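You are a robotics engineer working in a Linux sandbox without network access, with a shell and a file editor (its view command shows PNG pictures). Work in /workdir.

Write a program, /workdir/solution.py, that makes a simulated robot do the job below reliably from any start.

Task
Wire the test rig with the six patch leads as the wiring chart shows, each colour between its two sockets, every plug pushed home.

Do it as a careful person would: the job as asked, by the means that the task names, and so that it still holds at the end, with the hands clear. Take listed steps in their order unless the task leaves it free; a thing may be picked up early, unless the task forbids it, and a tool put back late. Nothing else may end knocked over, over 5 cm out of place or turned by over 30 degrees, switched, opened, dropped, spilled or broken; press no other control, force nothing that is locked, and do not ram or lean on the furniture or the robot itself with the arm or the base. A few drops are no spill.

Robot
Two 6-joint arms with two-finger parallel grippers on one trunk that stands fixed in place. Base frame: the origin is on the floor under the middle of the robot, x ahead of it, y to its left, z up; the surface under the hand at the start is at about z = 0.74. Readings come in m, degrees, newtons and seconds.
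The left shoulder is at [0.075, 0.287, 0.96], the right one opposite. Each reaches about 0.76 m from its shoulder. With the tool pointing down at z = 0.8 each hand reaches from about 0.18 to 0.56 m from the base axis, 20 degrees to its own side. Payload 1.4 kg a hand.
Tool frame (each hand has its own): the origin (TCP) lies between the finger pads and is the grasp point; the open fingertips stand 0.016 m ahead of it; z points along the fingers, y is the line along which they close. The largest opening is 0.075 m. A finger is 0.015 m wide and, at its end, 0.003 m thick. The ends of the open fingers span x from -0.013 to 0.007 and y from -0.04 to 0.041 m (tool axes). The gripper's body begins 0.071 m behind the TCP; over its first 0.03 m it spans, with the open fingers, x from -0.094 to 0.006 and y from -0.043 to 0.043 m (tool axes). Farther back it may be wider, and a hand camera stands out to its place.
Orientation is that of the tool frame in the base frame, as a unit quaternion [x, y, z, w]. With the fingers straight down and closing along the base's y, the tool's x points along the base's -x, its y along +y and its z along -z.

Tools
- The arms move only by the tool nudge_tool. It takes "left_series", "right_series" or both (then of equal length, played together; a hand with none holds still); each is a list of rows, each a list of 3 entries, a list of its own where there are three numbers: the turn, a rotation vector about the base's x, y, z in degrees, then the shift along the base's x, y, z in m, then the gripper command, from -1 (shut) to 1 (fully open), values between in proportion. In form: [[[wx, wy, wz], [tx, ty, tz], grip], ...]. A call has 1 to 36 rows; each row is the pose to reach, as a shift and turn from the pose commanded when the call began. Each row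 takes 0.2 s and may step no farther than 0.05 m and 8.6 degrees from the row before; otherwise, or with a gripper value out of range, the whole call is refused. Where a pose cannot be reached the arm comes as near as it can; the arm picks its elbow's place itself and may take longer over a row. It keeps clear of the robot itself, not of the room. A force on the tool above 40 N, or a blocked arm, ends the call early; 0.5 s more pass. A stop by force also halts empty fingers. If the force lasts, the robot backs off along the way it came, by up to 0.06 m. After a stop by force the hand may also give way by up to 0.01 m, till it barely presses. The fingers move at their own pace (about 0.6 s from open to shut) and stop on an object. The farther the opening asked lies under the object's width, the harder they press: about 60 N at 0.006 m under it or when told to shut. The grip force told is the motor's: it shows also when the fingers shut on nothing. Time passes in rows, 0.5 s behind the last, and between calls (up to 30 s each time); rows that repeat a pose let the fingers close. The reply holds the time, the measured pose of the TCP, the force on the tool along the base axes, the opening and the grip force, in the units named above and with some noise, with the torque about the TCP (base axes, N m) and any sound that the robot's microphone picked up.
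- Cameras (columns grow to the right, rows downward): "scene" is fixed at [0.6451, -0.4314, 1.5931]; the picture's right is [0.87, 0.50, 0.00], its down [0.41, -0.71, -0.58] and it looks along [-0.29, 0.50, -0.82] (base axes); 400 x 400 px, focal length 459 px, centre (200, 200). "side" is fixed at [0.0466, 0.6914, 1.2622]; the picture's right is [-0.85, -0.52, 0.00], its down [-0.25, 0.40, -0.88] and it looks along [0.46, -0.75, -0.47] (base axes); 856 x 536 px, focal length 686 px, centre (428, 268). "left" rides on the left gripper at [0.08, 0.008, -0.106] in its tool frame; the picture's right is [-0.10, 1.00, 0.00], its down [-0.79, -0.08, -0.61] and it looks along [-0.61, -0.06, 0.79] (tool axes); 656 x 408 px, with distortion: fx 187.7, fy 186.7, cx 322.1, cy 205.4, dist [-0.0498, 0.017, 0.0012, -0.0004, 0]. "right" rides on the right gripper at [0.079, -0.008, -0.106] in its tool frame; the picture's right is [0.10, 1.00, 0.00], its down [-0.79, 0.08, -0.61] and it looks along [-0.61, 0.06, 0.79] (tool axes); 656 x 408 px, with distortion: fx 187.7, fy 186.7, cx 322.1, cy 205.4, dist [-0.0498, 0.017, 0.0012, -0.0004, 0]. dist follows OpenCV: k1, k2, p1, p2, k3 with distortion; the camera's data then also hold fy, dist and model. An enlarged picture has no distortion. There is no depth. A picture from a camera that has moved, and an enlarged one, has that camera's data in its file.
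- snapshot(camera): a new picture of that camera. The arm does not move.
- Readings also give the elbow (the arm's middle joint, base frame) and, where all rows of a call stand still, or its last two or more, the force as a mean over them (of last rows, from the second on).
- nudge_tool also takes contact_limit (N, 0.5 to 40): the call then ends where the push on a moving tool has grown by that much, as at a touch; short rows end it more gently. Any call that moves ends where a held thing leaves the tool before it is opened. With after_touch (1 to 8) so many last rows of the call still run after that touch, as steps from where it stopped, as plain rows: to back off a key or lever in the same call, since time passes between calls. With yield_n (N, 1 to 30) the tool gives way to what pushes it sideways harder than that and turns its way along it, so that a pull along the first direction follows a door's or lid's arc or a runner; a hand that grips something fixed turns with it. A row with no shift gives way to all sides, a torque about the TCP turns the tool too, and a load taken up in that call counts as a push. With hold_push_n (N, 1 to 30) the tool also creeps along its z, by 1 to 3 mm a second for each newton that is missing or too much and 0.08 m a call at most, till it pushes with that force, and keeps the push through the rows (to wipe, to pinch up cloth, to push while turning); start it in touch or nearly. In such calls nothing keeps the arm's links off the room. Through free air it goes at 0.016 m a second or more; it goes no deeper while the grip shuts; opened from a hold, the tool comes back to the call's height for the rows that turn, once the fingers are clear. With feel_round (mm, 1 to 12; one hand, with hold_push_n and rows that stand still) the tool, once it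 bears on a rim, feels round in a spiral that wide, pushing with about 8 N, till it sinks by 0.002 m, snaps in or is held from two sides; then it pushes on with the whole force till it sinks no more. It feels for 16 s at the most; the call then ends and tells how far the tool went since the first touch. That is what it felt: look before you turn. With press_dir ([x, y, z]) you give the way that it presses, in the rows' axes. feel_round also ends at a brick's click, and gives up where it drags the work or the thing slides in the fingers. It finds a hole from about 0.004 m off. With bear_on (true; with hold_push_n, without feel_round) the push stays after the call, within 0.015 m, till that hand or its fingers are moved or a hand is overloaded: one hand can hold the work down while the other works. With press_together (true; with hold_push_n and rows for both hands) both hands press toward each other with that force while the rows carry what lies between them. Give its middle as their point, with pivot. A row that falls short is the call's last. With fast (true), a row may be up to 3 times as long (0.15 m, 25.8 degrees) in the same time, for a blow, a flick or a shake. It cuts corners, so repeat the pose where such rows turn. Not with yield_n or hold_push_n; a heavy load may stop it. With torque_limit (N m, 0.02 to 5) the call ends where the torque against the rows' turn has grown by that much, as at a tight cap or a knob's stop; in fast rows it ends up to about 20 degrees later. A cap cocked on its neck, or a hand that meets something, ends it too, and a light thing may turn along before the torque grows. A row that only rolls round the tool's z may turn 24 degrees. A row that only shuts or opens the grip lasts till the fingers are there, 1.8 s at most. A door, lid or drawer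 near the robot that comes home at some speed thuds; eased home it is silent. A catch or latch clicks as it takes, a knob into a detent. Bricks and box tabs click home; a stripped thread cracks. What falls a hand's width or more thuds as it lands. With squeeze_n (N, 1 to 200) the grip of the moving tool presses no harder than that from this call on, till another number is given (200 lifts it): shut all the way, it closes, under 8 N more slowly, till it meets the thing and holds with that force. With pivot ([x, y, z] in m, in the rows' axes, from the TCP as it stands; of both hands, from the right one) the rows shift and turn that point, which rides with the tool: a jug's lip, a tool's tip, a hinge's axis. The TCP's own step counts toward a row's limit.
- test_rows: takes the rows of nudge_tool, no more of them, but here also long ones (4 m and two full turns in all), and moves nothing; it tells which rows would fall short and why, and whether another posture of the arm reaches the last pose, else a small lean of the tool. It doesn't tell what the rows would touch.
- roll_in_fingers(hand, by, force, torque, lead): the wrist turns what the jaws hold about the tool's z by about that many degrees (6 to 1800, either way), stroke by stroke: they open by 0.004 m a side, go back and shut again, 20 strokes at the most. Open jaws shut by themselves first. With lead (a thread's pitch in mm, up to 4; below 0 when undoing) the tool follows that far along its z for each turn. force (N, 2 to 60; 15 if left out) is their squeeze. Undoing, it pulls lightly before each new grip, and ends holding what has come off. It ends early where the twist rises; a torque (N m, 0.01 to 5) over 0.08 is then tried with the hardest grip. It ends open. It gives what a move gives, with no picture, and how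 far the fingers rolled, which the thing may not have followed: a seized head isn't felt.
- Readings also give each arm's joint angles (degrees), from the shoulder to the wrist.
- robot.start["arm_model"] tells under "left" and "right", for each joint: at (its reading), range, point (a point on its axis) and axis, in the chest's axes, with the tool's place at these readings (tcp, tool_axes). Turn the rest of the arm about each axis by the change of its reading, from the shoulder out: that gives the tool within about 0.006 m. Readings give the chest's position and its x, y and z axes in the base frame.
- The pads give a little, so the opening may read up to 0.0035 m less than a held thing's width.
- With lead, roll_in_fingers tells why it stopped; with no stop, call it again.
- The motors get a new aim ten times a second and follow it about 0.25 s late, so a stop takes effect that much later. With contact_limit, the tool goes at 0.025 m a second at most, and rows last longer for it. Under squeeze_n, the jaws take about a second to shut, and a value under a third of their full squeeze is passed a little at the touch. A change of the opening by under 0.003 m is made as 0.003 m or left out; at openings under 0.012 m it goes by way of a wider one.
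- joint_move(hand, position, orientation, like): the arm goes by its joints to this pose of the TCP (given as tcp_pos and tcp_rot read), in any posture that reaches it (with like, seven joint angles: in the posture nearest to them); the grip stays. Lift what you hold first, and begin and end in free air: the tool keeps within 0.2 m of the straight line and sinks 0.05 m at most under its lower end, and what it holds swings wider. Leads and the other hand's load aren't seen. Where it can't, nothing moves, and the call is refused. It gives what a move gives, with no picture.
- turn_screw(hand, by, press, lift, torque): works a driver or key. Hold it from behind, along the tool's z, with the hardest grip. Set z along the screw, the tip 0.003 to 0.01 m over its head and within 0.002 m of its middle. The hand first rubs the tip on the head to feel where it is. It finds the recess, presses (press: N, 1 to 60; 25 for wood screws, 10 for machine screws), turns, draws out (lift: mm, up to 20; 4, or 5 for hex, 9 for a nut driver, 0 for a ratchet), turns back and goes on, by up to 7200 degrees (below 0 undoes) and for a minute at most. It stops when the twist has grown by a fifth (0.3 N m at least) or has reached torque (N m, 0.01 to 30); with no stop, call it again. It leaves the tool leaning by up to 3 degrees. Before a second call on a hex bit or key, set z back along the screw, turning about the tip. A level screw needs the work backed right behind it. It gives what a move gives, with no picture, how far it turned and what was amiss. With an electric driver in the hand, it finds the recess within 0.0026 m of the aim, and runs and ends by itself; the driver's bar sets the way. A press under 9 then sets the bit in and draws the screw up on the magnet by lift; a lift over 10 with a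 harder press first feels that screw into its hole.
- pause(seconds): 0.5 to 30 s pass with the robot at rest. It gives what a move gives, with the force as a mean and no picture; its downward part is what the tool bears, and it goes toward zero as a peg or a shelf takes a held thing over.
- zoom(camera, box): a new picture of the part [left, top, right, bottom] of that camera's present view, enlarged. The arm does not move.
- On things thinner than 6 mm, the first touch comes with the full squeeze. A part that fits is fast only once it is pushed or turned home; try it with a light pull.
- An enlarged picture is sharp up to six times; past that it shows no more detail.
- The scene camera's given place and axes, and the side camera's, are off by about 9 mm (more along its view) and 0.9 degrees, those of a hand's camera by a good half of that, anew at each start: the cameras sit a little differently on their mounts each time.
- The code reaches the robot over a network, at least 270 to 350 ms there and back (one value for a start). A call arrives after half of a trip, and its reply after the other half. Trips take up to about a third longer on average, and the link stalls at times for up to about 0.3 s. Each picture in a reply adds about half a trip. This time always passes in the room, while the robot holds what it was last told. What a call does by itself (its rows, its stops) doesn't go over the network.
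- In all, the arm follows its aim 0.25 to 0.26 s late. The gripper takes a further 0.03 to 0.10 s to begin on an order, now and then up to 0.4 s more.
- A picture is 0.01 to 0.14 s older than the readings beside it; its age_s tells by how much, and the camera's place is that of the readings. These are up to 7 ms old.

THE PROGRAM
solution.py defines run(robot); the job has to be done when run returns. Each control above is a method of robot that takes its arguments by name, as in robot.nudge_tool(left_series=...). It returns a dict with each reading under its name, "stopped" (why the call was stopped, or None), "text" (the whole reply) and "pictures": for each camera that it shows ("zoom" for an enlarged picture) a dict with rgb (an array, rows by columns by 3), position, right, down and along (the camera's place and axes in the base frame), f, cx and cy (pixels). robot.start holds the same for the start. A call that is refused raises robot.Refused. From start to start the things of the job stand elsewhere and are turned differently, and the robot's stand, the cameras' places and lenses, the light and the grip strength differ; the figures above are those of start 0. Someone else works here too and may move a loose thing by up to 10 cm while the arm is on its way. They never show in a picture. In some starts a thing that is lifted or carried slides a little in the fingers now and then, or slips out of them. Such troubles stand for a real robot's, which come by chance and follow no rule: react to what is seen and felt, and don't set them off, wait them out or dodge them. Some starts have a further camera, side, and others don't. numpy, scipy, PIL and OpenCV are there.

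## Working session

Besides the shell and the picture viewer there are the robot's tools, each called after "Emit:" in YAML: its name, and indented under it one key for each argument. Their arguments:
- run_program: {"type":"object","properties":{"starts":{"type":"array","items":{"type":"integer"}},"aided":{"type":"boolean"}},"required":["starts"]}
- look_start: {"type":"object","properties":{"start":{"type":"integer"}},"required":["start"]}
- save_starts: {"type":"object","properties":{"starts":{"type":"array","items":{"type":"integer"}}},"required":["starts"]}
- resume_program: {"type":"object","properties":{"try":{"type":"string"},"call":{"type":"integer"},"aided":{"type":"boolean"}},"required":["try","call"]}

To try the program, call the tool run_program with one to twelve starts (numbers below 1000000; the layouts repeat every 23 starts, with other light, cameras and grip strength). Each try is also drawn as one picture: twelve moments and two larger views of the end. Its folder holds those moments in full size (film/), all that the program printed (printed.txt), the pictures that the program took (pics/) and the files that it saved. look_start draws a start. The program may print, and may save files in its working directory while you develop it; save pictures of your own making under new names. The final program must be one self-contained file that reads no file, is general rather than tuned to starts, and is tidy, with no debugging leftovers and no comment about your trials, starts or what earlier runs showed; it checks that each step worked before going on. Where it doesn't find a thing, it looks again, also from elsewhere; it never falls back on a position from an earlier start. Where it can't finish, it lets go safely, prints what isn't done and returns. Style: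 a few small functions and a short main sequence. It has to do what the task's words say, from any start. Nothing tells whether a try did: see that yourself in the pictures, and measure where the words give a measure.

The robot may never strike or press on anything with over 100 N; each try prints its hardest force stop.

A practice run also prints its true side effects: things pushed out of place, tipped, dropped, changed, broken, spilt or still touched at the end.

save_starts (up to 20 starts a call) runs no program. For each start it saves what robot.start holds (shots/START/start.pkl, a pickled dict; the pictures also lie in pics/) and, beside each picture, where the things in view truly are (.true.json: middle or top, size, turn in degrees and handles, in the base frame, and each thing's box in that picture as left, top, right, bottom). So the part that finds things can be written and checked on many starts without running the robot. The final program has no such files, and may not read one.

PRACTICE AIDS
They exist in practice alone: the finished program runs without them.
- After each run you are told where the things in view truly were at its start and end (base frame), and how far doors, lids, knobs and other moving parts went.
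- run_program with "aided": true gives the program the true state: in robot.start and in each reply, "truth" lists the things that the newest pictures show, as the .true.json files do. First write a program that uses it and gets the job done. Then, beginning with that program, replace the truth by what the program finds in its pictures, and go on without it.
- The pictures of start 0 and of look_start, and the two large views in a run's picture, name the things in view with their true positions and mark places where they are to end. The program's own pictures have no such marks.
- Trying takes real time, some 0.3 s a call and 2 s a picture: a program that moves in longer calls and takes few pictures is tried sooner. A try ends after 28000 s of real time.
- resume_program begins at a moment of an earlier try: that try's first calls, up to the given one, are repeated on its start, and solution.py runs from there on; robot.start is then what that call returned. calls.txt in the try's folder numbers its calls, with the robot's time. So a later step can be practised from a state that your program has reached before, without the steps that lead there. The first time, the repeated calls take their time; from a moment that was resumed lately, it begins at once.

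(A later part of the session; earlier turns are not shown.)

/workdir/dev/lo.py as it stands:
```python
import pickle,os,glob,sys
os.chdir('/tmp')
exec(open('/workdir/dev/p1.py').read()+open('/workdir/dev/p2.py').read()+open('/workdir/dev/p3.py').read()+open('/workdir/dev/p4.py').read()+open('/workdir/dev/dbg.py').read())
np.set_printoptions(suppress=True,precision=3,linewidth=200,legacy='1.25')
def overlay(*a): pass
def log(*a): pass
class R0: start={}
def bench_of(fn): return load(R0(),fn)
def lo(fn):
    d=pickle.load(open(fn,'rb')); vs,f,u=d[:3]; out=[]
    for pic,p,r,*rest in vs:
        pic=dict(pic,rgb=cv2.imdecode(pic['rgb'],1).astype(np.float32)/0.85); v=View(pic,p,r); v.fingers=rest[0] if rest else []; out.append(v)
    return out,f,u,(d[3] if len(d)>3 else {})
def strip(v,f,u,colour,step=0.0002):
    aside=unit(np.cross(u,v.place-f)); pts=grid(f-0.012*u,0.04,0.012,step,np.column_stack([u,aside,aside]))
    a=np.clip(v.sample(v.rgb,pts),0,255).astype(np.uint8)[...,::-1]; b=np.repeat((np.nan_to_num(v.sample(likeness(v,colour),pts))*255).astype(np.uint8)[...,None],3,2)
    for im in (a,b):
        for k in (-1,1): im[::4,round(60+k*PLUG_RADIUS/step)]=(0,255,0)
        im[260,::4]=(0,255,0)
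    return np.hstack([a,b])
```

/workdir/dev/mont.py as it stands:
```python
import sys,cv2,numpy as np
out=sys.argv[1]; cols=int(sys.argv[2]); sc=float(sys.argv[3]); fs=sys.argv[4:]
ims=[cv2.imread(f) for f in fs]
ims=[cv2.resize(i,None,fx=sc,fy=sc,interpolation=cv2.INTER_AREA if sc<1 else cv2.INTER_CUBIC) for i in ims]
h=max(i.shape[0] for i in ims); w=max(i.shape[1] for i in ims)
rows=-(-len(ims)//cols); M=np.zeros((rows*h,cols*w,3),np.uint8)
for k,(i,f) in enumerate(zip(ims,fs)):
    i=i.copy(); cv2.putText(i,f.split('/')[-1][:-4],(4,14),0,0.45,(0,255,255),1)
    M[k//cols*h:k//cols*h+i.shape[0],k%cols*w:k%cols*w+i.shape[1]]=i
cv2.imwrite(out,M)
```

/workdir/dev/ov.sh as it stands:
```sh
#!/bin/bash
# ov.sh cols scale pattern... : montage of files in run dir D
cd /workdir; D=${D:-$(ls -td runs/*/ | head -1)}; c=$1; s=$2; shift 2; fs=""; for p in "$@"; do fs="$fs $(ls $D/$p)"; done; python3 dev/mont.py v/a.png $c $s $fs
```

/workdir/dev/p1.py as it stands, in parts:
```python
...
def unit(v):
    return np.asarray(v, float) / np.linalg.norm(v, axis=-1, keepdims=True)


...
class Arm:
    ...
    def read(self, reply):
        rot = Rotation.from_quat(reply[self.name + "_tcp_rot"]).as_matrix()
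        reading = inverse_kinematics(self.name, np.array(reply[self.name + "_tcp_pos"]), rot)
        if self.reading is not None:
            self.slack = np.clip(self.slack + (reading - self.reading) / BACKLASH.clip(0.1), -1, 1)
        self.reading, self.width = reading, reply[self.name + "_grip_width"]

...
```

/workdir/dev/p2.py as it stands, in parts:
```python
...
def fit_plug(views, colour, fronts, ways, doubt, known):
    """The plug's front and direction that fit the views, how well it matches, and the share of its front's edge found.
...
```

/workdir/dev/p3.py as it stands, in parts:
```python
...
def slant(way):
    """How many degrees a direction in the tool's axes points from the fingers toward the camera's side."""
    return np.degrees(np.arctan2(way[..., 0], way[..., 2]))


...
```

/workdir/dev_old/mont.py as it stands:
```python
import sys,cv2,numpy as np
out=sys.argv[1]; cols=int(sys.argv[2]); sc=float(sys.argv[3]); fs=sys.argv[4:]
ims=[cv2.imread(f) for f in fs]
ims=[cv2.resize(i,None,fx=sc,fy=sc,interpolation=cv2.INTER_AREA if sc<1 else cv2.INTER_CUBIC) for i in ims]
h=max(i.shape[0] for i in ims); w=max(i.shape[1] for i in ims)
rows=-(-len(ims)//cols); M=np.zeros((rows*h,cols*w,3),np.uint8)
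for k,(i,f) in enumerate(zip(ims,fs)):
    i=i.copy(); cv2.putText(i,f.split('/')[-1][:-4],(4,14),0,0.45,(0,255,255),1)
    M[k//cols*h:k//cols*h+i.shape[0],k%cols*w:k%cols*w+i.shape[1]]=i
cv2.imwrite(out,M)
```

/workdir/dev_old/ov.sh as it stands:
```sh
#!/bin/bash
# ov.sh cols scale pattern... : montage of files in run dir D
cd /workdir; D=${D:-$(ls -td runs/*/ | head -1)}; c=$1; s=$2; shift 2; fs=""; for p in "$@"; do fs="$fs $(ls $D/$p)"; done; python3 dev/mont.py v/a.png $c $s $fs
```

```bash
cd /workdir; cut -c1-200 runs/024_start0/log.txt; echo; grep -v 'option' runs/024_start24/log.txt | cut -c1-200 | sed -n '40,100p'
```

```text
calib 0.7099 [0.4431, -0.0633, 0.7767, -0.2371]
{'orange': (1.09, [0.372, 0.271]), 'yellow': (1.2, [0.309, -0.151]), 'white': (1.19, [0.492, 0.178]), 'black': (1.14, [0.321, 0.039]), 'blue': (1.09, [0.44, -0.245]), 'red': (1.08, [0.34, -0.295])}
STATE 47 surveyed
== 134.8 yellow video right 0.0561 20 210 [0.4431, -0.0633, 0.7767]
  option 0.9157999753952026 [0.342, -0.1402] [0.342, -0.9397] right 0.0
  option 0.8996000289916992 [0.3105, -0.1522] [0.342, -0.9397] right 0.0
  option 0.5109000205993652 [0.2835, 0.0098] [-0.5, 0.866] right 0.0125
  located [0.3478, -0.1539, 0.7458] [0.3321, -0.9431, 0.0161] up -0.0008 0.9673 0.9375
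  shut 160.7 right 90.9217 [0.0017] [0.4298, 0.6824, 1.3677] 0.0105
  lay out right 0.2999 0.1167 -1 [0.3073, 0.0525, 1.0974] [0.0596, -0.9498, -0.3071]
  meeting 0.1832 [0.2931, -0.0633, 0.88] [0.28, -0.08, 0.9] [0.2745, 0.2304, -0.9336] 1
  held [0.5305, 0.2753, -0.9083] slant 90.9 91.2 y 0.0 0.5417 0.4375
  vise 188.2 [0.0026] [-0.0011, -0.0, 0.0109] 0.0105
  regrip 196.3 [0.0009] [0.6025, -0.0, -0.3162] 0.0107
  held [-0.88, 0.1052, -2.1681] slant 20.0 19.9 y -0.0004 0.3117 1.0
  ring [-0.0553, -1.0261, 0.0] 0.9287
  down 0 [0.0, 0.0, 0.0] [1.6101, -0.4986, 0.0] -0.5813
  push 219.2 11 [-0.5892, -0.2039, -2.0474] [2.4, 2.2, 10.3] 0.0107
  in 0 [-0.0659, -0.472, -8.0474]
NOTE 221.5 None ['heard: snap']
  push 221.5 22 [1.4389, -1.3659, 0.1299] [0.7, 0.0, 20.6] 0.0107
  push 224.2 2 [1.259, -0.3648, -0.24] [-1.2, -0.6, 1.1] 0.0107
  gap [0.1105, -0.1289, -1.1385] 0.8889 1.0
STATE 92 video
== 228.0 yellow monitor video right 0.061 20 210 [0.5073, -0.0076, 0.7767]
  option 0.8974000215530396 [0.3396, 0.0942] [-0.866, 0.5] right 0.075
  located [0.3297, 0.102, 0.7448] [-0.8384, 0.5449, 0.0149] up -0.0017 0.8321 0.5
  shut 258.2 right -60.8557 [0.0024] [0.3998, 0.2269, 3.5893] 0.0105
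  meeting 0.146 [0.2931, -0.0633, 0.88] [0.31, -0.04, 0.9] [0.6436, 0.3716, -0.6691] -1
  held [-4.2606, 0.3309, 1.2281] slant -60.8 -60.5 y -0.0021 0.4264 0.75
  vise 274.8 [0.0006] [-0.002, -0.0, 0.012] 0.0105
  regrip 282.8 [0.0015] [0.845, 0.0, 0.7692] 0.0107
  held [0.7969, 0.5504, 1.4163] slant 20.0 20.3 y -0.0005 0.4004 1.0
  ring [0.0, 0.0, 0.0] 0.72
  down 0 [0.0, 0.0, 0.0] [0.0448, -0.1194, 0.0] -2.1268
  push 302.2 11 [-1.1287, -0.6038, -4.5297] [-0.5, -0.9, 8.5] 0.0107
  in 0 [-2.1288, -0.7316, -10.5297]
NOTE 304.8 None ['heard: snap']
  push 304.8 22 [1.4037, -0.4898, -3.5506] [1.5, 0.5, 20.9] 0.0107
  push 307.6 2 [1.0182, 0.232, -2.8016] [-2.8, -1.2, 0.8] 0.0107
  gap [0.0099, -0.0191, -0.9325] 0.6796 0.875
STATE 133 monitor video
== 311.4 black 0 V left 0.0838 20 150 [0.4432, -0.0243, 0.7767]
  option 0.8697999715805054 [0.351, 0.0508] [-0.5, 0.866] left 0.2222
  option 0.8668000102043152 [0.321, 0.0388] [-0.342, 0.9397] left 0.0
  option 0.5491999983787537 [0.4065, 0.0223] [0.0, 1.0] left 1.0596
  located [0.3147, 0.0522, 0.7465] [-0.3958, 0.9183, 0.0016] up -0.0001 0.8111 0.9375
  shut 333.0 left 90.0943 [0.001] [-0.406, 0.5025, 0.2325] 0.0105
  lay out left 0.2306 -0.1243 1 [0.3083, -0.0598, 1.095] [0.0666, 0.9441, -0.3229]
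  meeting 0.3067 [0.2932, -0.0243, 0.88] [0.28, -0.04, 0.9] [0.2745, -0.2304, -0.9336] -1
  held [-1.1237, 0.3567, -0.1337] slant 89.9 90.1 y 0.001 0.5053 0.5
  vise 360.3 [0.0024] [-0.0029, 0.0, 0.0094] 0.0105
  regrip 369.2 [0.0012] [-1.1526, -0.0, -0.2684] 0.0105
  held [0.1452, 0.4167, 0.2043] slant 20.0 20.1 y -0.0004 0.1779 1.0
  ring [-0.446, -0.0121, 0.0] 0.8816
  down 0 [0.0, 0.0, 0.0] [2.0355, -0.3427, 0.0] -2.3842
  push 392.9 11 [-1.1678, 0.5442, -3.1449] [1.3, -1.3, 9.5] 0.0107
  in 0 [-1.3371, 0.4589, -9.1449]
NOTE 395.4 None ['heard: snap']
  push 395.4 22 [1.2255, 0.5063, -0.2706] [0.1, -0.1, 22.5] 0.0107
  push 398.3 2 [1.0641, -0.4096, -1.5301] [-1.8, 0.7, 1.9] 0.0107
  gap [-0.0246, -0.0357, -1.1381] 0.2922 1.0
STATE 179 0 V
== 402.3 black supply - left 0.0541 20 160 [0.5077, 0.0784, 0.7767]
  option 0.8633000254631042 [0.3546, -0.1393] [-0.9848, -0.1736] left 0.8
  option 0.541100025177002 [0.4386, -0.2368] [1.0, 0.0] right 0.075
  option 0.5374000072479248 [0.4071, -0.1513] [0.1736, -0.9848] left 1.1425
  option 0.5304999947547913 [0.4161, 0.0602] [-1.0, 0.0] left 1.0413
  option 0.5214999914169312 [0.4431, -0.2023] [1.0, 0.0] right 0.075
  located [0.3427, -0.1402, 0.7517] [-0.8741, -0.1527, -0.4611] up 0.0051 0.6498 0.4375
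  shut 428.6 left 87.539 [0.0016] [-1.0012, -0.4741, -1.2644] 0.0109
  meeting 0.3067 [0.2932, -0.0243, 0.88] [0.28, -0.04, 0.9] [0.2745, -0.2304, -0.9336] -1
  held [2.8715, 0.4516, 0.9989] slant 87.9 88.3 y -0.0033 0.4579 0.5
  vise 449.6 [0.0011] [-0.0017, 0.0, 0.0096] 0.0109
  regrip 457.5 [0.0006] [-0.1805, 0.0, -0.3757] 0.0109
  held [-0.1602, 0.3397, -0.4084] slant 20.0 20.0 y 0.0002 0.3054 1.0
  ring [-0.5937, -0.2279, 0.0] 0.9586
  down 0 [0.0, 0.0, 0.0] [0.3203, 0.5741, 0.0] -1.0036
  push 481.6 11 [-2.8995, -0.0909, -4.9394] [2.5, -1.9, 8.7] 0.0111
  in 0 [-3.2339, 0.2323, -10.9394]
NOTE 484.0 None ['heard: snap']
  push 484.0 22 [0.8961, 0.3051, -0.896] [-0.9, 1.4, 21.3] 0.0109
  push 486.9 2 [1.6626, -0.6895, -2.6887] [-1.5, -0.3, 1.0] 0.0109
  gap [-0.0588, -0.1125, -0.5028] 0.4912 1.0
STATE 221 supply -
END 495.4 4 4 0

  located [0.3543, 0.2339, 0.7442] [-0.3192, 0.9476, 0.0142] up -0.0005 0.8084 0.875
  shut 316.5 left 90.8138 [0.0017] [0.2953, 0.0462, 1.3585] 0.0105
  lay out left 0.2331 0.0004 1 [0.3556, 0.0652, 1.1102] [0.0159, 0.9971, -0.0744]
  meeting 0.1547 [0.3439, 0.1004, 0.88] [0.37, 0.08, 0.9] [0.6436, -0.3716, -0.6691] -1
  held [-0.2276, 0.3368, 1.1538] slant 90.8 90.4 y -0.0017 0.6232 1.0
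  vise 342.2 [0.0027] [-0.0018, 0.0, 0.009] 0.0105
  regrip 350.0 [0.0014] [-1.28, 0.0, 0.363] 0.0107
  held [1.1594, 0.3031, 2.5558] slant 20.0 20.3 y -0.0003 0.216 0.5
  ring [-0.254, 0.4512, 0.0] 0.8647
  down 0 [0.0, 0.0, 0.0] [-3.5261, 1.51, 0.0] -2.1182
  push 370.3 11 [-5.2411, 1.5152, 2.7471] [2.4, -0.6, 12.5] 0.0107
  down 1 [0.0, 0.0, 0.0] [2.6361, -2.2814, 0.0] -2.697
  push 377.0 11 [-3.0882, 0.3735, 2.8547] [3.6, -1.5, 13.1] 0.0105
  down 2 [0.0, 0.0, 0.0] [-1.204, 1.6543, 0.0] -2.8548
  push 383.1 11 [-2.8876, 0.1599, -6.0034] [2.3, -0.4, 7.1] 0.0105
  in 2 [-4.6524, 1.3089, -12.0034]
NOTE 385.6 None ['heard: snap']
  push 385.6 22 [-0.3878, 0.35, -4.6778] [0.9, 0.8, 19.0] 0.0105
  push 388.2 2 [1.546, 0.5065, -5.3106] [-3.6, 3.0, 0.4] 0.0105
  gap [-0.0056, -0.0107, -2.0778] 0.1787 0.5
STATE 186 0 V
== 392.0 black supply - left 0.0231 20 170 [0.5538, 0.2058, 0.7748]
SETBACK 403.8 no loose plug lies within reach
== again 411.2 black 0 V
  push 424.7 -12 [2.6763, 0.0829, -3.6577] [-3.7, 1.4, -13.6] 0.0107
  push 426.5 -17 [3.0094, -0.4313, -3.3396] [-4.1, 2.0, -18.9] 0.0107
  push 428.3 -22 [4.1504, -1.1173, -2.655] [-9.3, 4.0, -20.6] 0.0107
NOTE 430.1 None ['heard: pop']
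  push 430.1 -27 [-92.2879, 1.8532, 137.0299] [-0.5, 1.1, 1.0] 0.0107
  lay out left 0.1458 0.2404 -1 [0.3587, 0.2208, 1.0467] [0.0448, -0.3246, -0.9448]
  held [-0.3505, 0.5949, -0.9381] slant 20.0 20.0 y 0.0005 0.1621 0.5625
  ring [-0.4126, 0.2209, 0.0] 0.8992
  down 0 [0.0, 0.0, 0.0] [0.4343, 0.7129, 0.0] -1.0375
  push 454.7 11 [-0.9968, 0.296, -4.2122] [-1.2, 0.4, 8.1] 0.0107
  in 0 [-1.2946, 0.6899, -10.2122]
NOTE 457.1 None ['heard: snap']
  push 457.1 22 [0.1117, 0.8211, -2.3843] [1.2, 1.2, 20.1] 0.0107
  push 459.8 2 [1.2857, 0.4512, -2.0599] [-3.1, 2.2, 1.2] 0.0107
  gap [-0.0422, -0.0866, -1.3485] 0.3262 0.875
== 463.7 black supply - left 0.0231 20 170 [0.5538, 0.2058, 0.7748]
SETBACK 474.1 no loose plug lies within reach
== again 481.5 black 0 V
  push 495.9 -12 [-0.0257, 0.2522, -3.314] [-1.0, 0.2, -12.9] 0.0107
  push 497.7 -17 [0.703, -0.2432, -3.3257] [-1.4, 1.3, -17.9] 0.0107
  push 499.5 -22 [1.1655, -0.9749, -2.8902] [0.3, 0.6, -20.0] 0.0107
NOTE 501.4 None ['heard: pop']
  push 501.4 -27 [-91.7337, 2.4299, 130.9623] [2.3, -0.9, 0.8] 0.0107
  lay out left 0.1455 0.2404 -1 [0.3587, 0.2208, 1.0467] [0.0448, -0.3246, -0.9448]
  held [0.5658, 0.3939, 1.0025] slant 20.0 20.2 y -0.0007 0.2171 0.5
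  ring [-0.6358, 0.0053, 0.0] 0.8621
  down 0 [0.0, 0.0, 0.0] [-1.1868, 1.2846, 0.0] -1.7515
  push 525.5 11 [-2.2166, -0.0309, -5.0278] [1.2, -0.6, 7.8] 0.0107
  in 0 [-3.6793, 0.6747, -11.0278]
NOTE 527.9 None ['heard: snap']
  push 527.9 22 [-0.0714, 0.5255, -3.7822] [1.1, -0.9, 18.8] 0.0107
  push 530.6 2 [1.7956, 0.0958, -4.1441] [-4.3, 1.9, -0.3] 0.0107
  gap [-0.0187, -0.0377, -1.5854] 0.2131 0.375
== 534.5 black supply - left 0.0231 20 170 [0.5538, 0.2058, 0.7748]
  located [0.387, 0.4646, 0.7567] [-0.0282, 0.9996, -0.0069] up 0.012 0.3509 0.6875
SETBACK 554.3 no loose plug lies within reach
== again 562.0 black 0 V
```

```bash
cd /workdir && sed -n '36,200p' runs/024_start24/log.txt | grep -A9 '^== [0-9]* *[0-9.]* black supply' | grep -v push | cut -c1-160 | head -50; ls runs/024_start24 | head -80 | tr '\n' ' '; echo; grep -v option runs/024_start39/log.txt | cut -c1-220 | sed -n 1,75p
```

```text
== 392.0 black supply - left 0.0231 20 170 [0.5538, 0.2058, 0.7748]
  option 0.6100000143051147 [0.4639, -0.0266] [-0.0, -1.0] left 1.1425
  option 0.5964000225067139 [0.4489, -0.0386] [-0.866, -0.5] left 1.4256
  option 0.5436000227928162 [0.5494, -0.0251] [-0.0, -1.0] left 2.7105
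  option 0.5040000081062317 [0.2344, 0.0529] [1.0, 0.0] left 2.6439
  option 0.5855000019073486 [0.4624, -0.0251] [-0.0, -1.0] left 1.1425
  option 0.5543000102043152 [0.4474, -0.0371] [-0.866, -0.5] left 1.3314
  option 0.5133000016212463 [0.5494, -0.0236] [-0.0, -1.0] left 2.3901
  option 0.5063999891281128 [0.2359, 0.0334] [1.0, 0.0] left 2.507
  option 0.5648000240325928 [0.4639, 0.1569] [-1.0, 0.0] left 1.0413
--
== 463.7 black supply - left 0.0231 20 170 [0.5538, 0.2058, 0.7748]
  option 0.8083000183105469 [0.4234, 0.1744] [-0.5, 0.866] left 1.0324
  option 0.5929999947547913 [0.3874, 0.4369] [0.0, 1.0] left 0.0
  option 0.5929999947547913 [0.3874, 0.4384] [0.0, 1.0] left 0.0
  option 0.5929999947547913 [0.3874, 0.4399] [0.0, 1.0] left 0.0
  option 0.8163999915122986 [0.4219, 0.1749] [-0.5, 0.866] left 1.0278
  option 0.5084999799728394 [0.4624, 0.2664] [-0.9848, 0.1736] left 1.0413
  option 0.6434000134468079 [0.4639, -0.0266] [0.1736, -0.9848] left 1.1425
  option 0.5228000283241272 [0.5494, -0.0236] [-0.0, -1.0] left 2.3901
  option 0.5095000267028809 [0.2359, 0.0319] [1.0, 0.0] left 2.4848
--
== 534.5 black supply - left 0.0231 20 170 [0.5538, 0.2058, 0.7748]
  option 0.8151000142097473 [0.4159, 0.1489] [-0.6428, 0.766] left 1.0132
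  option 0.6015999913215637 [0.3874, 0.4369] [0.0, 1.0] left 0.0
  option 0.6015999913215637 [0.3874, 0.4384] [0.0, 1.0] left 0.0
  option 0.6015999913215637 [0.3874, 0.4399] [0.0, 1.0] left 0.0
  option 0.5591999888420105 [0.4669, 0.1549] [-0.9848, -0.1736] left 1.0413
  located [0.387, 0.4646, 0.7567] [-0.0282, 0.9996, -0.0069] up 0.012 0.3509 0.6875
  option 0.8296999931335449 [0.4144, 0.1494] [-0.6428, 0.766] left 1.0118
  option 0.550599992275238 [0.4639, 0.1569] [-1.0, 0.0] left 1.0413
  option 0.5141000151634216 [0.4639, 0.2664] [-1.0, 0.0] left 1.0413
--
== 635.8 black supply - left 0.0231 20 170 [0.5538, 0.2058, 0.7748]
  option 0.7883999943733215 [0.4174, 0.1459] [-0.6428, 0.766] left 1.0196
  option 0.6021999716758728 [0.3874, 0.4369] [0.0, 1.0] left 0.0
  option 0.6021999716758728 [0.3874, 0.4384] [0.0, 1.0] left 0.0
  option 0.6021999716758728 [0.3874, 0.4399] [0.0, 1.0] left 0.0
  option 0.5572999715805054 [0.4669, 0.1549] [-0.9848, -0.1736] left 1.0413
  located [0.3922, 0.461, 0.7445] [0.23, 0.9731, 0.0096] up -0.0002 0.2765 0.5625
  option 0.8077999949455261 [0.4159, 0.1464] [-0.6428, 0.766] left 1.0181
  option 0.5626000165939331 [0.4639, 0.1569] [-1.0, 0.0] left 1.0413
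  option 0.5044999718666077 [0.4654, 0.2664] [-1.0, 0.0] left 1.0413
--
== 726.2 black supply - left 0.0231 20 170 [0.5538, 0.2058, 0.7748]
  option 0.8399999737739563 [0.4129, 0.1504] [-0.6428, 0.766] left 1.009
  option 0.605400025844574 [0.3874, 0.4369] [0.0, 1.0] left 0.0
  option 0.605400025844574 [0.3874, 0.4384] [0.0, 1.0] left 0.0
  option 0.605400025844574 [0.3874, 0.4399] [0.0, 1.0] left 0.0
  option 0.565500020980835 [0.4654, 0.1549] [-0.9848, -0.1736] left 1.0413
calls.txt film film.png log.txt o001.pkl o001_yellow.jpg o002_scene.jpg o003.pkl o003_yellow.jpg o004_scene.jpg o005.pkl o005_yellow.jpg o006.pkl o006_yellow.jpg o007_scene.jpg o008.pkl o008_yellow.jpg o009.pkl o009_yellow.jpg o010_scene.jpg o011.pkl o011_yellow.jpg o012.pkl o012_yellow.jpg o013_scene.jpg o014.pkl o014_black.jpg o015_scene.jpg o016.pkl o016_black.jpg o017_scene.jpg o018.pkl o018_black.jpg o019.pkl o019_black.jpg o020_scene.jpg o021_scene.jpg o022_scene.jpg o023.pkl o023_black.jpg o024.pkl o024_black.jpg o025_scene.jpg o026_scene.jpg o027.pkl o027_black.jpg o028.pkl o028_black.jpg o029.pkl o029_black.jpg o030_scene.jpg o031_scene.jpg o032.pkl o032_black.jpg o033.pkl o033_black.jpg o034.pkl o034_black.jpg o035_scene.jpg o036_scene.jpg o037.pkl o037_black.jpg o038.pkl o038_black.jpg o039.pkl o039_black.jpg o040_scene.jpg o041_scene.jpg o042.pkl o042_black.jpg o043.pkl o043_black.jpg o044.pkl o044_black.jpg o045_scene.jpg o046_scene.jpg pics plays.pkl printed.txt solution.py 
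calib 0.889 [0.5036, 0.032, 0.7759, -1.3551]
{'yellow': (1.16, [0.334, -0.044]), 'blue': (1.15, [0.39, -0.107]), 'white': (1.22, [0.528, 0.312]), 'black': (1.1, [0.394, 0.219]), 'red': (1.03, [0.582, -0.223]), 'orange': (1.03, [0.406, 0.348])}
STATE 49 surveyed
== 137.0 yellow video left 0.0515 20 150 [0.5036, 0.032, 0.7759]
  located [0.3002, -0.0354, 0.7457] [-0.6021, -0.7984, 0.0034] up -0.0001 0.9435 1.0
  shut 157.8 left 90.1928 [0.0008] [0.4776, -1.2481, 0.556] 0.0108
  lay out left 0.3709 -0.028 1 [0.3603, 0.0367, 1.1133] [-0.0022, 1.0, 0.002]
  meeting 0.0847 [0.3536, 0.032, 0.88] [0.37, 0.04, 0.87] [0.6425, -0.5391, -0.5446] -1
  held [0.2106, 1.1312, -0.4072] slant 90.2 90.8 y 0.0011 0.6152 1.0
  vise 185.1 [0.0011] [-0.0026, -0.0, 0.0089] 0.0108
  regrip 193.0 [0.0011] [0.2765, 0.0, 0.438] 0.0108
  held [0.4668, 1.0125, 1.075] slant 20.0 20.2 y -0.0388 0.4442 1.0
  ring [-0.7123, 0.7441, 0.0] 0.866
  down 0 [0.0, 0.0, 0.0] [1.3114, 0.4091, 0.0] -1.8851
  push 213.3 11 [-1.7178, -0.8793, -2.3353] [0.2, -0.8, 9.7] 0.0108
  in 0 [-1.9982, -0.61, -8.3353]
  push 215.8 22 [2.5233, -0.4919, 4.0459] [-0.2, -0.2, 23.7] 0.0106
  push 217.7 27 [4.3065, -0.9274, -0.5803] [-2.6, 0.6, 26.6] 0.0106
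NOTE 219.2 stopped in row 4 (left hand): the force on the tool passed its limit at 41 N (the readings are from after the stop); the commanded pose is now the measured one ['heard: snap', 'stopped in row 4 (left hand): th
  push 220.3 32 [0.9205, 0.454, -1.051] [5.4, -2.6, 0.0] 0.0108
  push 221.9 2 [0.8429, 0.0501, -2.7636] [-2.7, 1.2, 0.6] 0.0108
  gap [-0.3316, -0.5428, 0.0958] 0.8551 1.0
STATE 95 video
== 226.0 yellow monitor video left 0.1236 25 160 [0.5689, 0.0864, 0.7759]
  located [0.3969, 0.0186, 0.7464] [-0.7922, 0.4451, -0.4175] up 0.0006 1.0 1.0
  shut 243.6 left 70.3234 [0.0017] [-1.5911, -0.35, -2.9149] 0.0115
  meeting 0.0912 [0.3536, 0.032, 0.88] [0.37, 0.04, 0.87] [0.6425, -0.5391, -0.5446] -1
  held [-0.2993, 1.0487, -1.4146] slant 70.0 71.7 y 0.002 0.541 0.5
  vise 261.4 [0.0045] [-0.0035, 0.0, 0.0059] 0.0115
  regrip 269.0 [0.0007] [-0.5733, -0.0, -0.1702] 0.0115
  held [0.2525, 0.805, 0.6894] slant 25.0 25.1 y -0.0416 0.4187 1.0
  ring [-0.9502, 0.4622, 0.0] 0.8815
  down 0 [0.0, 0.0, 0.0] [2.2053, -0.537, 0.0] -3.4692
  push 289.6 11 [-1.5134, -0.4193, -2.2322] [0.3, 0.5, 9.5] 0.0113
  in 0 [-2.4461, -0.5557, -8.2322]
  push 292.1 22 [1.9983, -1.0325, 4.3606] [-1.9, 0.8, 23.5] 0.0113
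  push 293.9 27 [3.4822, -1.166, -0.5114] [1.4, -1.2, 26.4] 0.0113
  push 295.8 32 [2.8163, -0.9678, -0.1543] [-0.2, -0.8, 30.8] 0.0113
NOTE 298.1 stopped in row 5 (left hand): the arm was blocked; the commanded pose is now the measured one ['stopped in row 5 (left hand): the arm was blocked; the commanded pose is now the measured one']
  push 299.2 37 [0.8123, 0.5461, 2.1805] [-0.2, 0.2, 0.9] 0.0113
NOTE 303.4 stopped in row 17 (left hand): the force on the tool passed its limit at 41 N (the readings are from after the stop); the commanded pose is now the measured one ['stopped in row 17 (left hand): the force on th
  push 304.4 43 [0.5611, 0.7544, 0.4688] [3.4, -0.1, 0.9] 0.0113
  push 306.1 2 [0.4026, 0.5253, -1.0276] [-2.5, 0.7, 1.0] 0.0113
SETBACK 306.1 the plug does not snap home
  lay down left 0.3226 [0.3686, 0.032, 0.7458] [0.196, 0.9806, -0.0]
NOTE 314.3 stopped in row 3 (left hand): the force on the tool passed its limit at 40 N (the readings are from after the stop); the commanded pose is now the measured one ['stopped in row 3 (left hand): the force on the 
NOTE 318.6 stopped in row 12 (left hand): the force on the tool passed its limit at 42 N (the readings are from after the stop); the commanded pose is now the measured one ['stopped in row 12 (left hand): the force on th
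== 322.9 yellow monitor video left 0.1236 25 160 [0.5689, 0.0864, 0.7759]
SETBACK 338.1 no loose plug lies within reach
== again 345.6 yellow video
  push 358.0 -12 [-2.2318, -0.1953, -4.1533] [0.7, -0.4, -12.0] 0.0108
NOTE 359.8 None ['heard: pop']
  push 359.8 -17 [-53.3804, 3.0686, 76.8834] [-1.0, 1.4, -1.7] 0.0108
  lay out left 0.4104 0.172 -1 [0.3634, 0.1706, 1.0447] [-0.0211, -0.0598, -0.998]
  held [1.7787, 0.6978, 3.7441] slant 20.0 20.5 y 0.0002 0.5995 1.0
  ring [-0.9554, 0.2011, 0.0] 0.8628
  down 0 [0.0, 0.0, 0.0] [1.3606, 0.8207, 0.0] -2.5888
  push 381.8 11 [-1.3927, -0.0193, 4.3947] [-0.9, -0.5, 12.4] 0.0106
  down 1 [-0.433, -0.25, 0.0] [0.5835, -0.8548, 0.0] -2.6709
  push 388.2 11 [-1.1268, -0.2473, 4.3427] [-1.6, 0.8, 11.5] 0.0106
  down 2 [-0.683, 0.183, 0.0] [0.2601, -0.4256, 0.0] -2.9119
  push 394.5 11 [-2.5532, -0.8368, -6.1039] [4.0, -2.5, 9.1] 0.0106
  in 2 [-4.9314, -0.9223, -12.1039]
NOTE 397.0 None ['heard: snap']
  push 397.0 22 [2.5277, -0.9655, -3.4909] [1.1, -0.7, 21.6] 0.0106
  push 399.8 2 [0.8927, 0.2876, -5.461] [-0.5, 0.7, -0.2] 0.0106
  gap [0.0754, 0.1097, 0.0539] 0.8636 1.0
== 403.7 yellow monitor video left 0.1236 25 160 [0.5689, 0.0864, 0.7759]
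SETBACK 413.7 no loose plug lies within reach
NOTE 421.2 None ['right hand out of reach, approached as far as the arm can: row 2 (row 2: joint 4 at its end (1 is at the shoulder); short by 0.011 m and 0.0 degrees)']
== again 422.3 yellow video
  push 433.9 -12 [1.6789, 0.787, -5.249] [-3.3, 2.2, -13.0] 0.0108
NOTE 435.7 None ['heard: pop']
  push 435.7 -17 [-54.0723, 3.8876, 84.1787] [-4.5, 3.1, -1.6] 0.0108
  lay out left 0.4105 0.172 -1 [0.3634, 0.1706, 1.0447] [-0.0211, -0.0598, -0.998]
```

```bash
cd /workdir && ls runs/024_start39 | grep jpg | head -30 | tr '\n' ' '; D=runs/024_start39 dev/ov.sh 3 0.8 'o008_*' 'o009_*' 'o010_*' 'o011_*' 'o012_*' 'o013_*'; grep -v option runs/024_start39/log.txt | cut -c1-180 | sed -n 75,130p
```

```text
o001_yellow.jpg o002_scene.jpg o003_yellow.jpg o004_scene.jpg o005_yellow.jpg o006_yellow.jpg o007_scene.jpg o008_yellow.jpg o009_yellow.jpg o010_scene.jpg o011_yellow.jpg o012_scene.jpg o013_scene.jpg o014_scene.jpg o015_yellow.jpg o016_yellow.jpg o017_scene.jpg o018_scene.jpg o019_yellow.jpg o020_scene.jpg o021_yellow.jpg o022_scene.jpg o023_yellow.jpg o024_scene.jpg o025_yellow.jpg o026_yellow.jpg o027_scene.jpg o028_scene.jpg o029_scene.jpg o030_yellow.jpg   lay out left 0.4105 0.172 -1 [0.3634, 0.1706, 1.0447] [-0.0211, -0.0598, -0.998]
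  held [-0.7302, 1.3291, -1.1347] slant 20.0 19.8 y -0.0475 0.3276 0.9375
  ring [-0.95, 0.4663, 0.0] 0.9039
  down 0 [0.0, 0.0, 0.0] [-0.7626, 0.517, 0.0] -0.6141
  push 458.3 11 [-1.1635, -1.6392, -1.8592] [2.9, -2.2, 10.0] 0.0106
  in 0 [-1.8513, -1.3594, -7.8592]
  push 460.8 22 [1.937, -0.666, 6.023] [-0.3, 0.2, 23.6] 0.0106
  push 462.6 27 [4.4395, -0.8031, 0.8925] [0.4, -0.7, 26.9] 0.0106
  push 464.5 32 [4.1011, -0.2076, 1.6305] [2.3, -1.5, 32.4] 0.0106
NOTE 466.9 stopped in row 5 (left hand): the arm was blocked; the commanded pose is now the measured one ['stopped in row 5 (left hand): the arm was blocked; the commanded pose is 
  push 467.9 37 [1.2057, 0.5362, 4.0027] [-1.9, 1.3, 0.2] 0.0106
NOTE 472.1 stopped in row 17 (left hand): the force on the tool passed its limit at 41 N (the readings are from after the stop); the commanded pose is now the measured one ['stoppe
  push 473.1 43 [1.1692, 0.9542, 3.2385] [-7.0, 4.1, -1.0] 0.0108
  push 475.0 2 [0.8985, 0.5546, 2.1066] [-5.2, 2.7, 1.2] 0.0108
SETBACK 475.0 the plug does not snap home
  lay down left 0.2975 [0.3686, 0.032, 0.7458] [0.1777, 0.9841, -0.0]
== 490.7 yellow video left 0.0515 20 150 [0.5036, 0.032, 0.7759]
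  located [0.3765, 0.0365, 0.7464] [0.7937, 0.5663, -0.2223] up 0.0006 0.9122 1.0
  shut 516.9 left 77.1561 [0.0016] [-1.222, 1.7604, -1.7499] 0.0108
  lay out left 0.3286 -0.028 1 [0.3619, 0.0342, 1.102] [-0.0066, 0.9889, -0.1487]
  meeting 0.0847 [0.3536, 0.032, 0.88] [0.37, 0.04, 0.87] [0.6425, -0.5391, -0.5446] -1
  held [0.2933, 1.1378, 0.1644] slant 77.2 86.7 y -0.0012 0.6564 1.0
  vise 541.0 [0.001] [-0.001, -0.0, 0.0087] 0.0108
  regrip 551.4 [0.0038] [-3.454, -0.0, -0.2385] 0.0108
  held [-0.2281, 1.8441, -0.3525] slant 20.0 20.0 y -0.0401 0.3993 0.5
  ring [-1.1686, 0.2773, 0.0] 0.8808
  down 0 [0.0, 0.0, 0.0] [0.6648, -0.3278, 0.0] -1.1627
  push 572.2 11 [-1.3033, -1.6327, -1.7134] [4.4, -2.6, 11.1] 0.0108
  in 0 [-1.5743, -1.756, -7.7134]
  push 574.6 22 [1.9947, -0.9646, 6.3706] [-3.4, 1.5, 23.8] 0.0108
  push 576.5 27 [4.0526, -1.3089, 1.1897] [-1.7, 0.0, 27.7] 0.0108
  push 578.3 32 [3.7701, -1.2997, 0.3848] [-1.8, 0.1, 31.3] 0.0108
NOTE 580.0 stopped in row 5 (left hand): the force on the tool passed its limit at 49 N (the readings are from after the stop); the commanded pose is now the measured one ['heard: 
  push 581.1 37 [1.0064, -0.9627, -1.0441] [-1.0, 0.9, 0.9] 0.0108
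  push 582.8 2 [0.5597, 0.3869, -2.2203] [-0.7, 0.8, 1.7] 0.0108
  gap [-0.0911, -0.1629, -0.2301] 0.7818 1.0
STATE 289 video
== 586.7 yellow monitor video left 0.1236 25 160 [0.5689, 0.0864, 0.7759]
SETBACK 598.0 no loose plug lies within reach
== again 605.5 yellow video
  push 620.4 -12 [1.9122, -0.2134, -6.9964] [-2.1, 1.9, -13.5] 0.0108
NOTE 622.3 None ['heard: pop']
  push 622.3 -17 [-55.9637, 3.0853, 83.1588] [-1.6, 1.4, -1.1] 0.0108
  lay out left 0.4105 0.172 -1 [0.3634, 0.1706, 1.0447] [-0.0211, -0.0598, -0.998]
  held [-0.8706, 1.2956, -1.54] slant 20.0 19.8 y -0.0473 0.3155 1.0
  ring [-0.5104, 0.4028, 0.0] 0.9027
  down 0 [0.0, 0.0, 0.0] [1.4011, -0.4503, 0.0] -2.245
  push 644.4 11 [-0.9555, -0.6578, -2.0543] [4.0, -2.0, 11.5] 0.0108
  in 0 [-1.3756, -0.8055, -8.0543]
  push 646.9 22 [1.9406, -0.7113, 5.5382] [0.4, -0.1, 23.1] 0.0108
  push 648.7 27 [4.2867, -0.6864, 1.0251] [1.1, -1.2, 26.8] 0.0108
  push 650.6 32 [3.9831, -1.0594, 1.3949] [1.6, -1.4, 32.7] 0.0108
NOTE 653.0 stopped in row 5 (left hand): the arm was blocked; the commanded pose is now the measured one ['stopped in row 5 (left hand): the arm was blocked; the commanded pose is 
  push 654.0 37 [0.9445, 0.3158, 3.4521] [-4.9, 2.9, -0.7] 0.0108
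NOTE 658.1 stopped in row 17 (left hand): the force on the tool passed its limit at 42 N (the readings are from after the stop); the commanded pose is now the measured one ['stoppe
  push 659.2 43 [1.0962, 1.2474, 3.358] [-2.2, 1.8, 0.9] 0.0108
```

View /workdir/v/a.png

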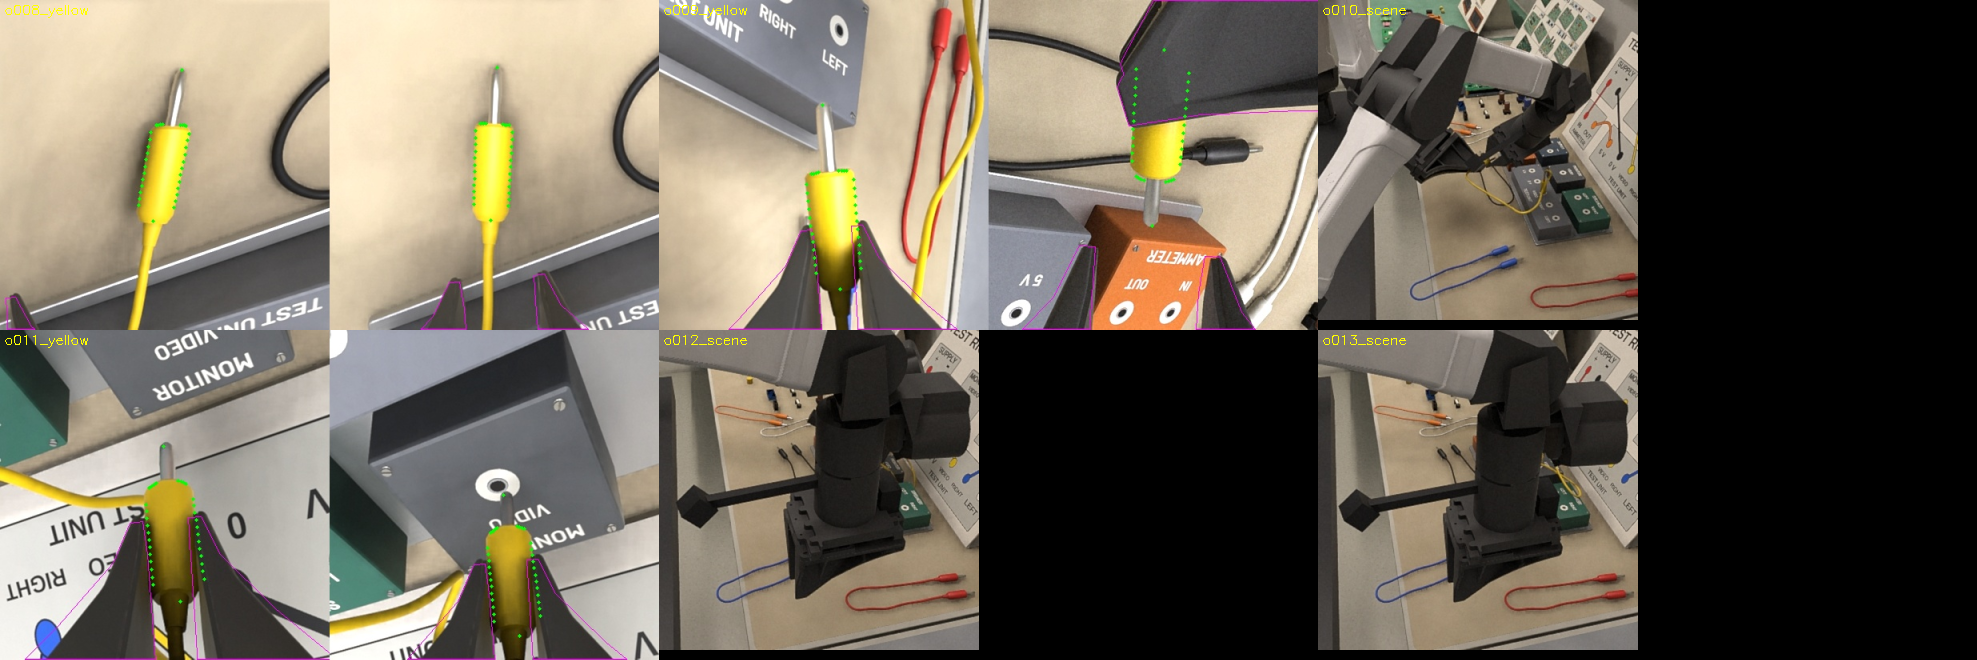

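```bash
cd /workdir && cat > dev/t22.py <<'E'
exec(open('/workdir/dev/lo.py').read())
import scipy; print(scipy.__version__)
for run in ('024_start39','024_start0','024_start24','024_start28','024_start35','024_start38'):
  for fn in sorted(glob.glob(f'/workdir/runs/{run}/o*.pkl'))[:24]:
    vs,f,u,ex=lo(fn)
    if np.linalg.norm(f)<0.1 and abs(slant(u)-25)<12:
        t=[t for t in ex['truth'] if t['name']==ex['colour']+' plug' and t['centre'][2]>0.79]
        c=ex['colour']; out=[]
        for w in (30,0):
            def known(a,b): return [150*a[1],w*b[1],np.arcsinh(1000*(a-f)[0]),0.3*np.arcsinh(1000*(a-f)[2]),np.arcsinh(20*(b-u)[0])]
            F,U,m,e=fit_plug(vs,c,f[None]+[0,1e-4,0],unit(u*[1,0,1]+[0,0.01,0])[None],np.zeros(1),known)
            out+=[round(F[1]*1000,2),round(np.degrees(U[1]),2)]
        print(run[4:],fn[-8:-4],c,round(f[1]*1000,2),round(np.degrees(u[1]),2),out,[{k:v for k,v in x.items() if k not in('name','box','size','centre')} for x in t])
E
python3 dev/t22.py
```

```text
1.16.1
start39 o005 yellow 1.01 -2.22 [1.02, -2.23, 0.65, -4.63] [{'yaw': -97.0, 'tilt': 1, 'foot_top_z': [0.79, 0.836]}]
start39 o011 yellow 0.81 -2.38 [0.79, -2.37, 0.43, -4.63] [{'yaw': -32.0, 'tilt': 1, 'foot_top_z': [0.79, 0.836]}]
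start39 o015 yellow 0.7 0.01 [0.75, -0.0, 0.73, -0.22] [{'yaw': -97.0, 'tilt': 1, 'foot_top_z': [0.79, 0.836]}]
start39 o019 yellow 1.33 -2.72 [1.31, -2.67, 0.69, -5.5] [{'yaw': -97.0, 'tilt': 1, 'foot_top_z': [0.792, 0.838]}]
start39 o025 yellow 1.84 -2.3 [1.73, -2.38, 0.72, -6.7] [{'yaw': -6.0, 'tilt': 1, 'foot_top_z': [0.791, 0.837]}]
start39 o030 yellow 1.3 -2.71 [1.32, -2.55, 0.82, -4.86] [{'yaw': -6.0, 'tilt': 1, 'foot_top_z': [0.792, 0.838]}]
start39 o036 black 0.82 0.02 [0.81, 0.02, 0.94, 2.1] [{'yaw': -87.0, 'tilt': 0, 'foot_top_z': [0.793, 0.839]}]
start39 o042 black 0.79 0.02 [0.81, -0.03, 0.41, -6.48] [{'yaw': 148.0, 'tilt': 1, 'foot_top_z': [0.792, 0.838]}]
start0 o005 yellow 0.11 -0.02 [0.07, -0.01, -0.52, -12.1] [{'yaw': -38.0, 'tilt': 0, 'foot_top_z': [0.791, 0.837]}]
start0 o011 yellow 0.55 -0.03 [0.52, -0.01, -0.01, -6.42] [{'yaw': 96.0, 'tilt': 1, 'foot_top_z': [0.788, 0.834]}]
start0 o018 black 0.42 -0.02 [0.39, 0.02, 0.16, -3.34] [{'yaw': -97.0, 'tilt': 0, 'foot_top_z': [0.79, 0.836]}]
start0 o024 black 0.34 0.01 [0.36, 0.01, 0.4, 0.46] [{'yaw': 167.0, 'tilt': 1, 'foot_top_z': [0.794, 0.84]}]
start24 o005 yellow 0.46 0.01 [0.46, -0.0, -0.08, -8.27] [{'yaw': 81.0, 'tilt': 1, 'foot_top_z': [0.789, 0.835]}]
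start24 o011 yellow 0.29 -0.03 [0.29, 0.01, 0.32, 0.4] [{'yaw': -45.0, 'tilt': 1, 'foot_top_z': [0.782, 0.828]}]
start24 o018 black 0.3 -0.02 [0.35, -0.01, 0.59, 2.13] [{'yaw': -89.0, 'tilt': 0, 'foot_top_z': [0.791, 0.837]}]
start24 o023 black 0.59 0.03 [0.56, 0.03, 0.85, 4.08] [{'yaw': -89.0, 'tilt': 0, 'foot_top_z': [0.791, 0.837]}]
start24 o027 black 0.39 -0.04 [0.4, -0.03, 0.21, -2.43] [{'yaw': -89.0, 'tilt': 1, 'foot_top_z': [0.79, 0.836]}]
start24 o032 black 0.78 -0.02 [2.41, -0.01, 0.16, -10.31] [{'yaw': -88.0, 'tilt': 0, 'foot_top_z': [0.792, 0.838]}]
start24 o037 black 0.38 0.01 [0.44, -0.0, 0.35, -0.5] [{'yaw': -89.0, 'tilt': 1, 'foot_top_z': [0.788, 0.834]}]
start24 o042 black 0.5 0.04 [0.52, 0.03, 0.73, 3.23] [{'yaw': -89.0, 'tilt': 1, 'foot_top_z': [0.79, 0.836]}]
start28 o005 yellow -0.4 -0.05 [-0.4, -0.07, -0.46, -0.84] [{'yaw': -47.0, 'tilt': 2, 'foot_top_z': [0.788, 0.834]}]
start28 o011 yellow -0.52 0.87 [-0.49, 1.57, 0.08, 7.41] [{'yaw': -121.0, 'tilt': 0, 'foot_top_z': [0.788, 0.834]}]
start28 o018 black -0.46 -0.06 [-0.46, -0.05, -0.52, -0.77] [{'yaw': -107.0, 'tilt': 1, 'foot_top_z': [0.787, 0.833]}]
start28 o025 black -0.51 -0.01 [-0.51, -0.01, -0.16, 5.0] [{'yaw': 174.0, 'tilt': 2, 'foot_top_z': [0.788, 0.834]}]
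start35 o009 yellow -0.63 0.0 [-0.64, -0.04, -0.22, 6.15] [{'yaw': -36.0, 'tilt': 1, 'foot_top_z': [0.791, 0.837]}]
start35 o015 yellow -0.43 0.09 [-0.43, 0.11, -0.07, 7.01] [{'yaw': -15.0, 'tilt': 1, 'foot_top_z': [0.792, 0.839]}]
start35 o022 black -0.81 -0.02 [-0.8, -0.02, -0.94, -2.04] [{'yaw': -96.0, 'tilt': 1, 'foot_top_z': [0.792, 0.838]}]
start35 o028 black -0.84 0.05 [-0.84, 0.04, -0.82, 0.17] [{'yaw': -68.0, 'tilt': 1, 'foot_top_z': [0.791, 0.838]}]
start38 o005 yellow -0.04 -0.03 [-0.05, -0.03, -0.6, -12.54] [{'yaw': -26.0, 'tilt': 0, 'foot_top_z': [0.792, 0.838]}]
start38 o013 yellow 0.12 -0.62 [0.13, -0.94, -0.43, -8.42] [{'yaw': -51.0, 'tilt': 1, 'foot_top_z': [0.79, 0.836]}]
start38 o020 black -0.33 -0.02 [-0.34, -0.02, -0.41, -1.37] [{'yaw': -96.0, 'tilt': 1, 'foot_top_z': [0.79, 0.837]}]
start38 o026 black -0.43 0.02 [-0.41, 0.02, -0.25, 2.54] [{'yaw': -44.0, 'tilt': 2, 'foot_top_z': [0.794, 0.84]}]
```

```bash
cd /workdir && D=runs/024_start24 dev/ov.sh 4 1.0 'o015_*' 'o017_*' 'o020_*' 'o021_*' 'o022_*' 'o025_*' 'o026_*' 'o031_*'; ls runs/024_start24/pics | wc -l;  ls runs/024_start24/pics | sed -n 40,80p | tr '\n' ' '
```

```text
222
043_zoom.png 047_zoom.json 047_zoom.png 050_zoom.json 050_zoom.png 054_zoom.json 054_zoom.png 057_zoom.json 057_zoom.png 061_zoom.json 061_zoom.png 064_zoom.json 064_zoom.png 067_zoom.json 067_zoom.png 070_zoom.json 070_zoom.png 072_zoom.json 072_zoom.png 085_zoom.json 085_zoom.png 089_zoom.json 089_zoom.png 090_zoom.json 090_zoom.png 093_zoom.json 093_zoom.png 105_zoom.json 105_zoom.png 107_zoom.json 107_zoom.png 115_zoom.json 115_zoom.png 117_zoom.json 117_zoom.png 119_zoom.json 119_zoom.png 122_zoom.json 122_zoom.png 124_zoom.json 124_zoom.png 
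```

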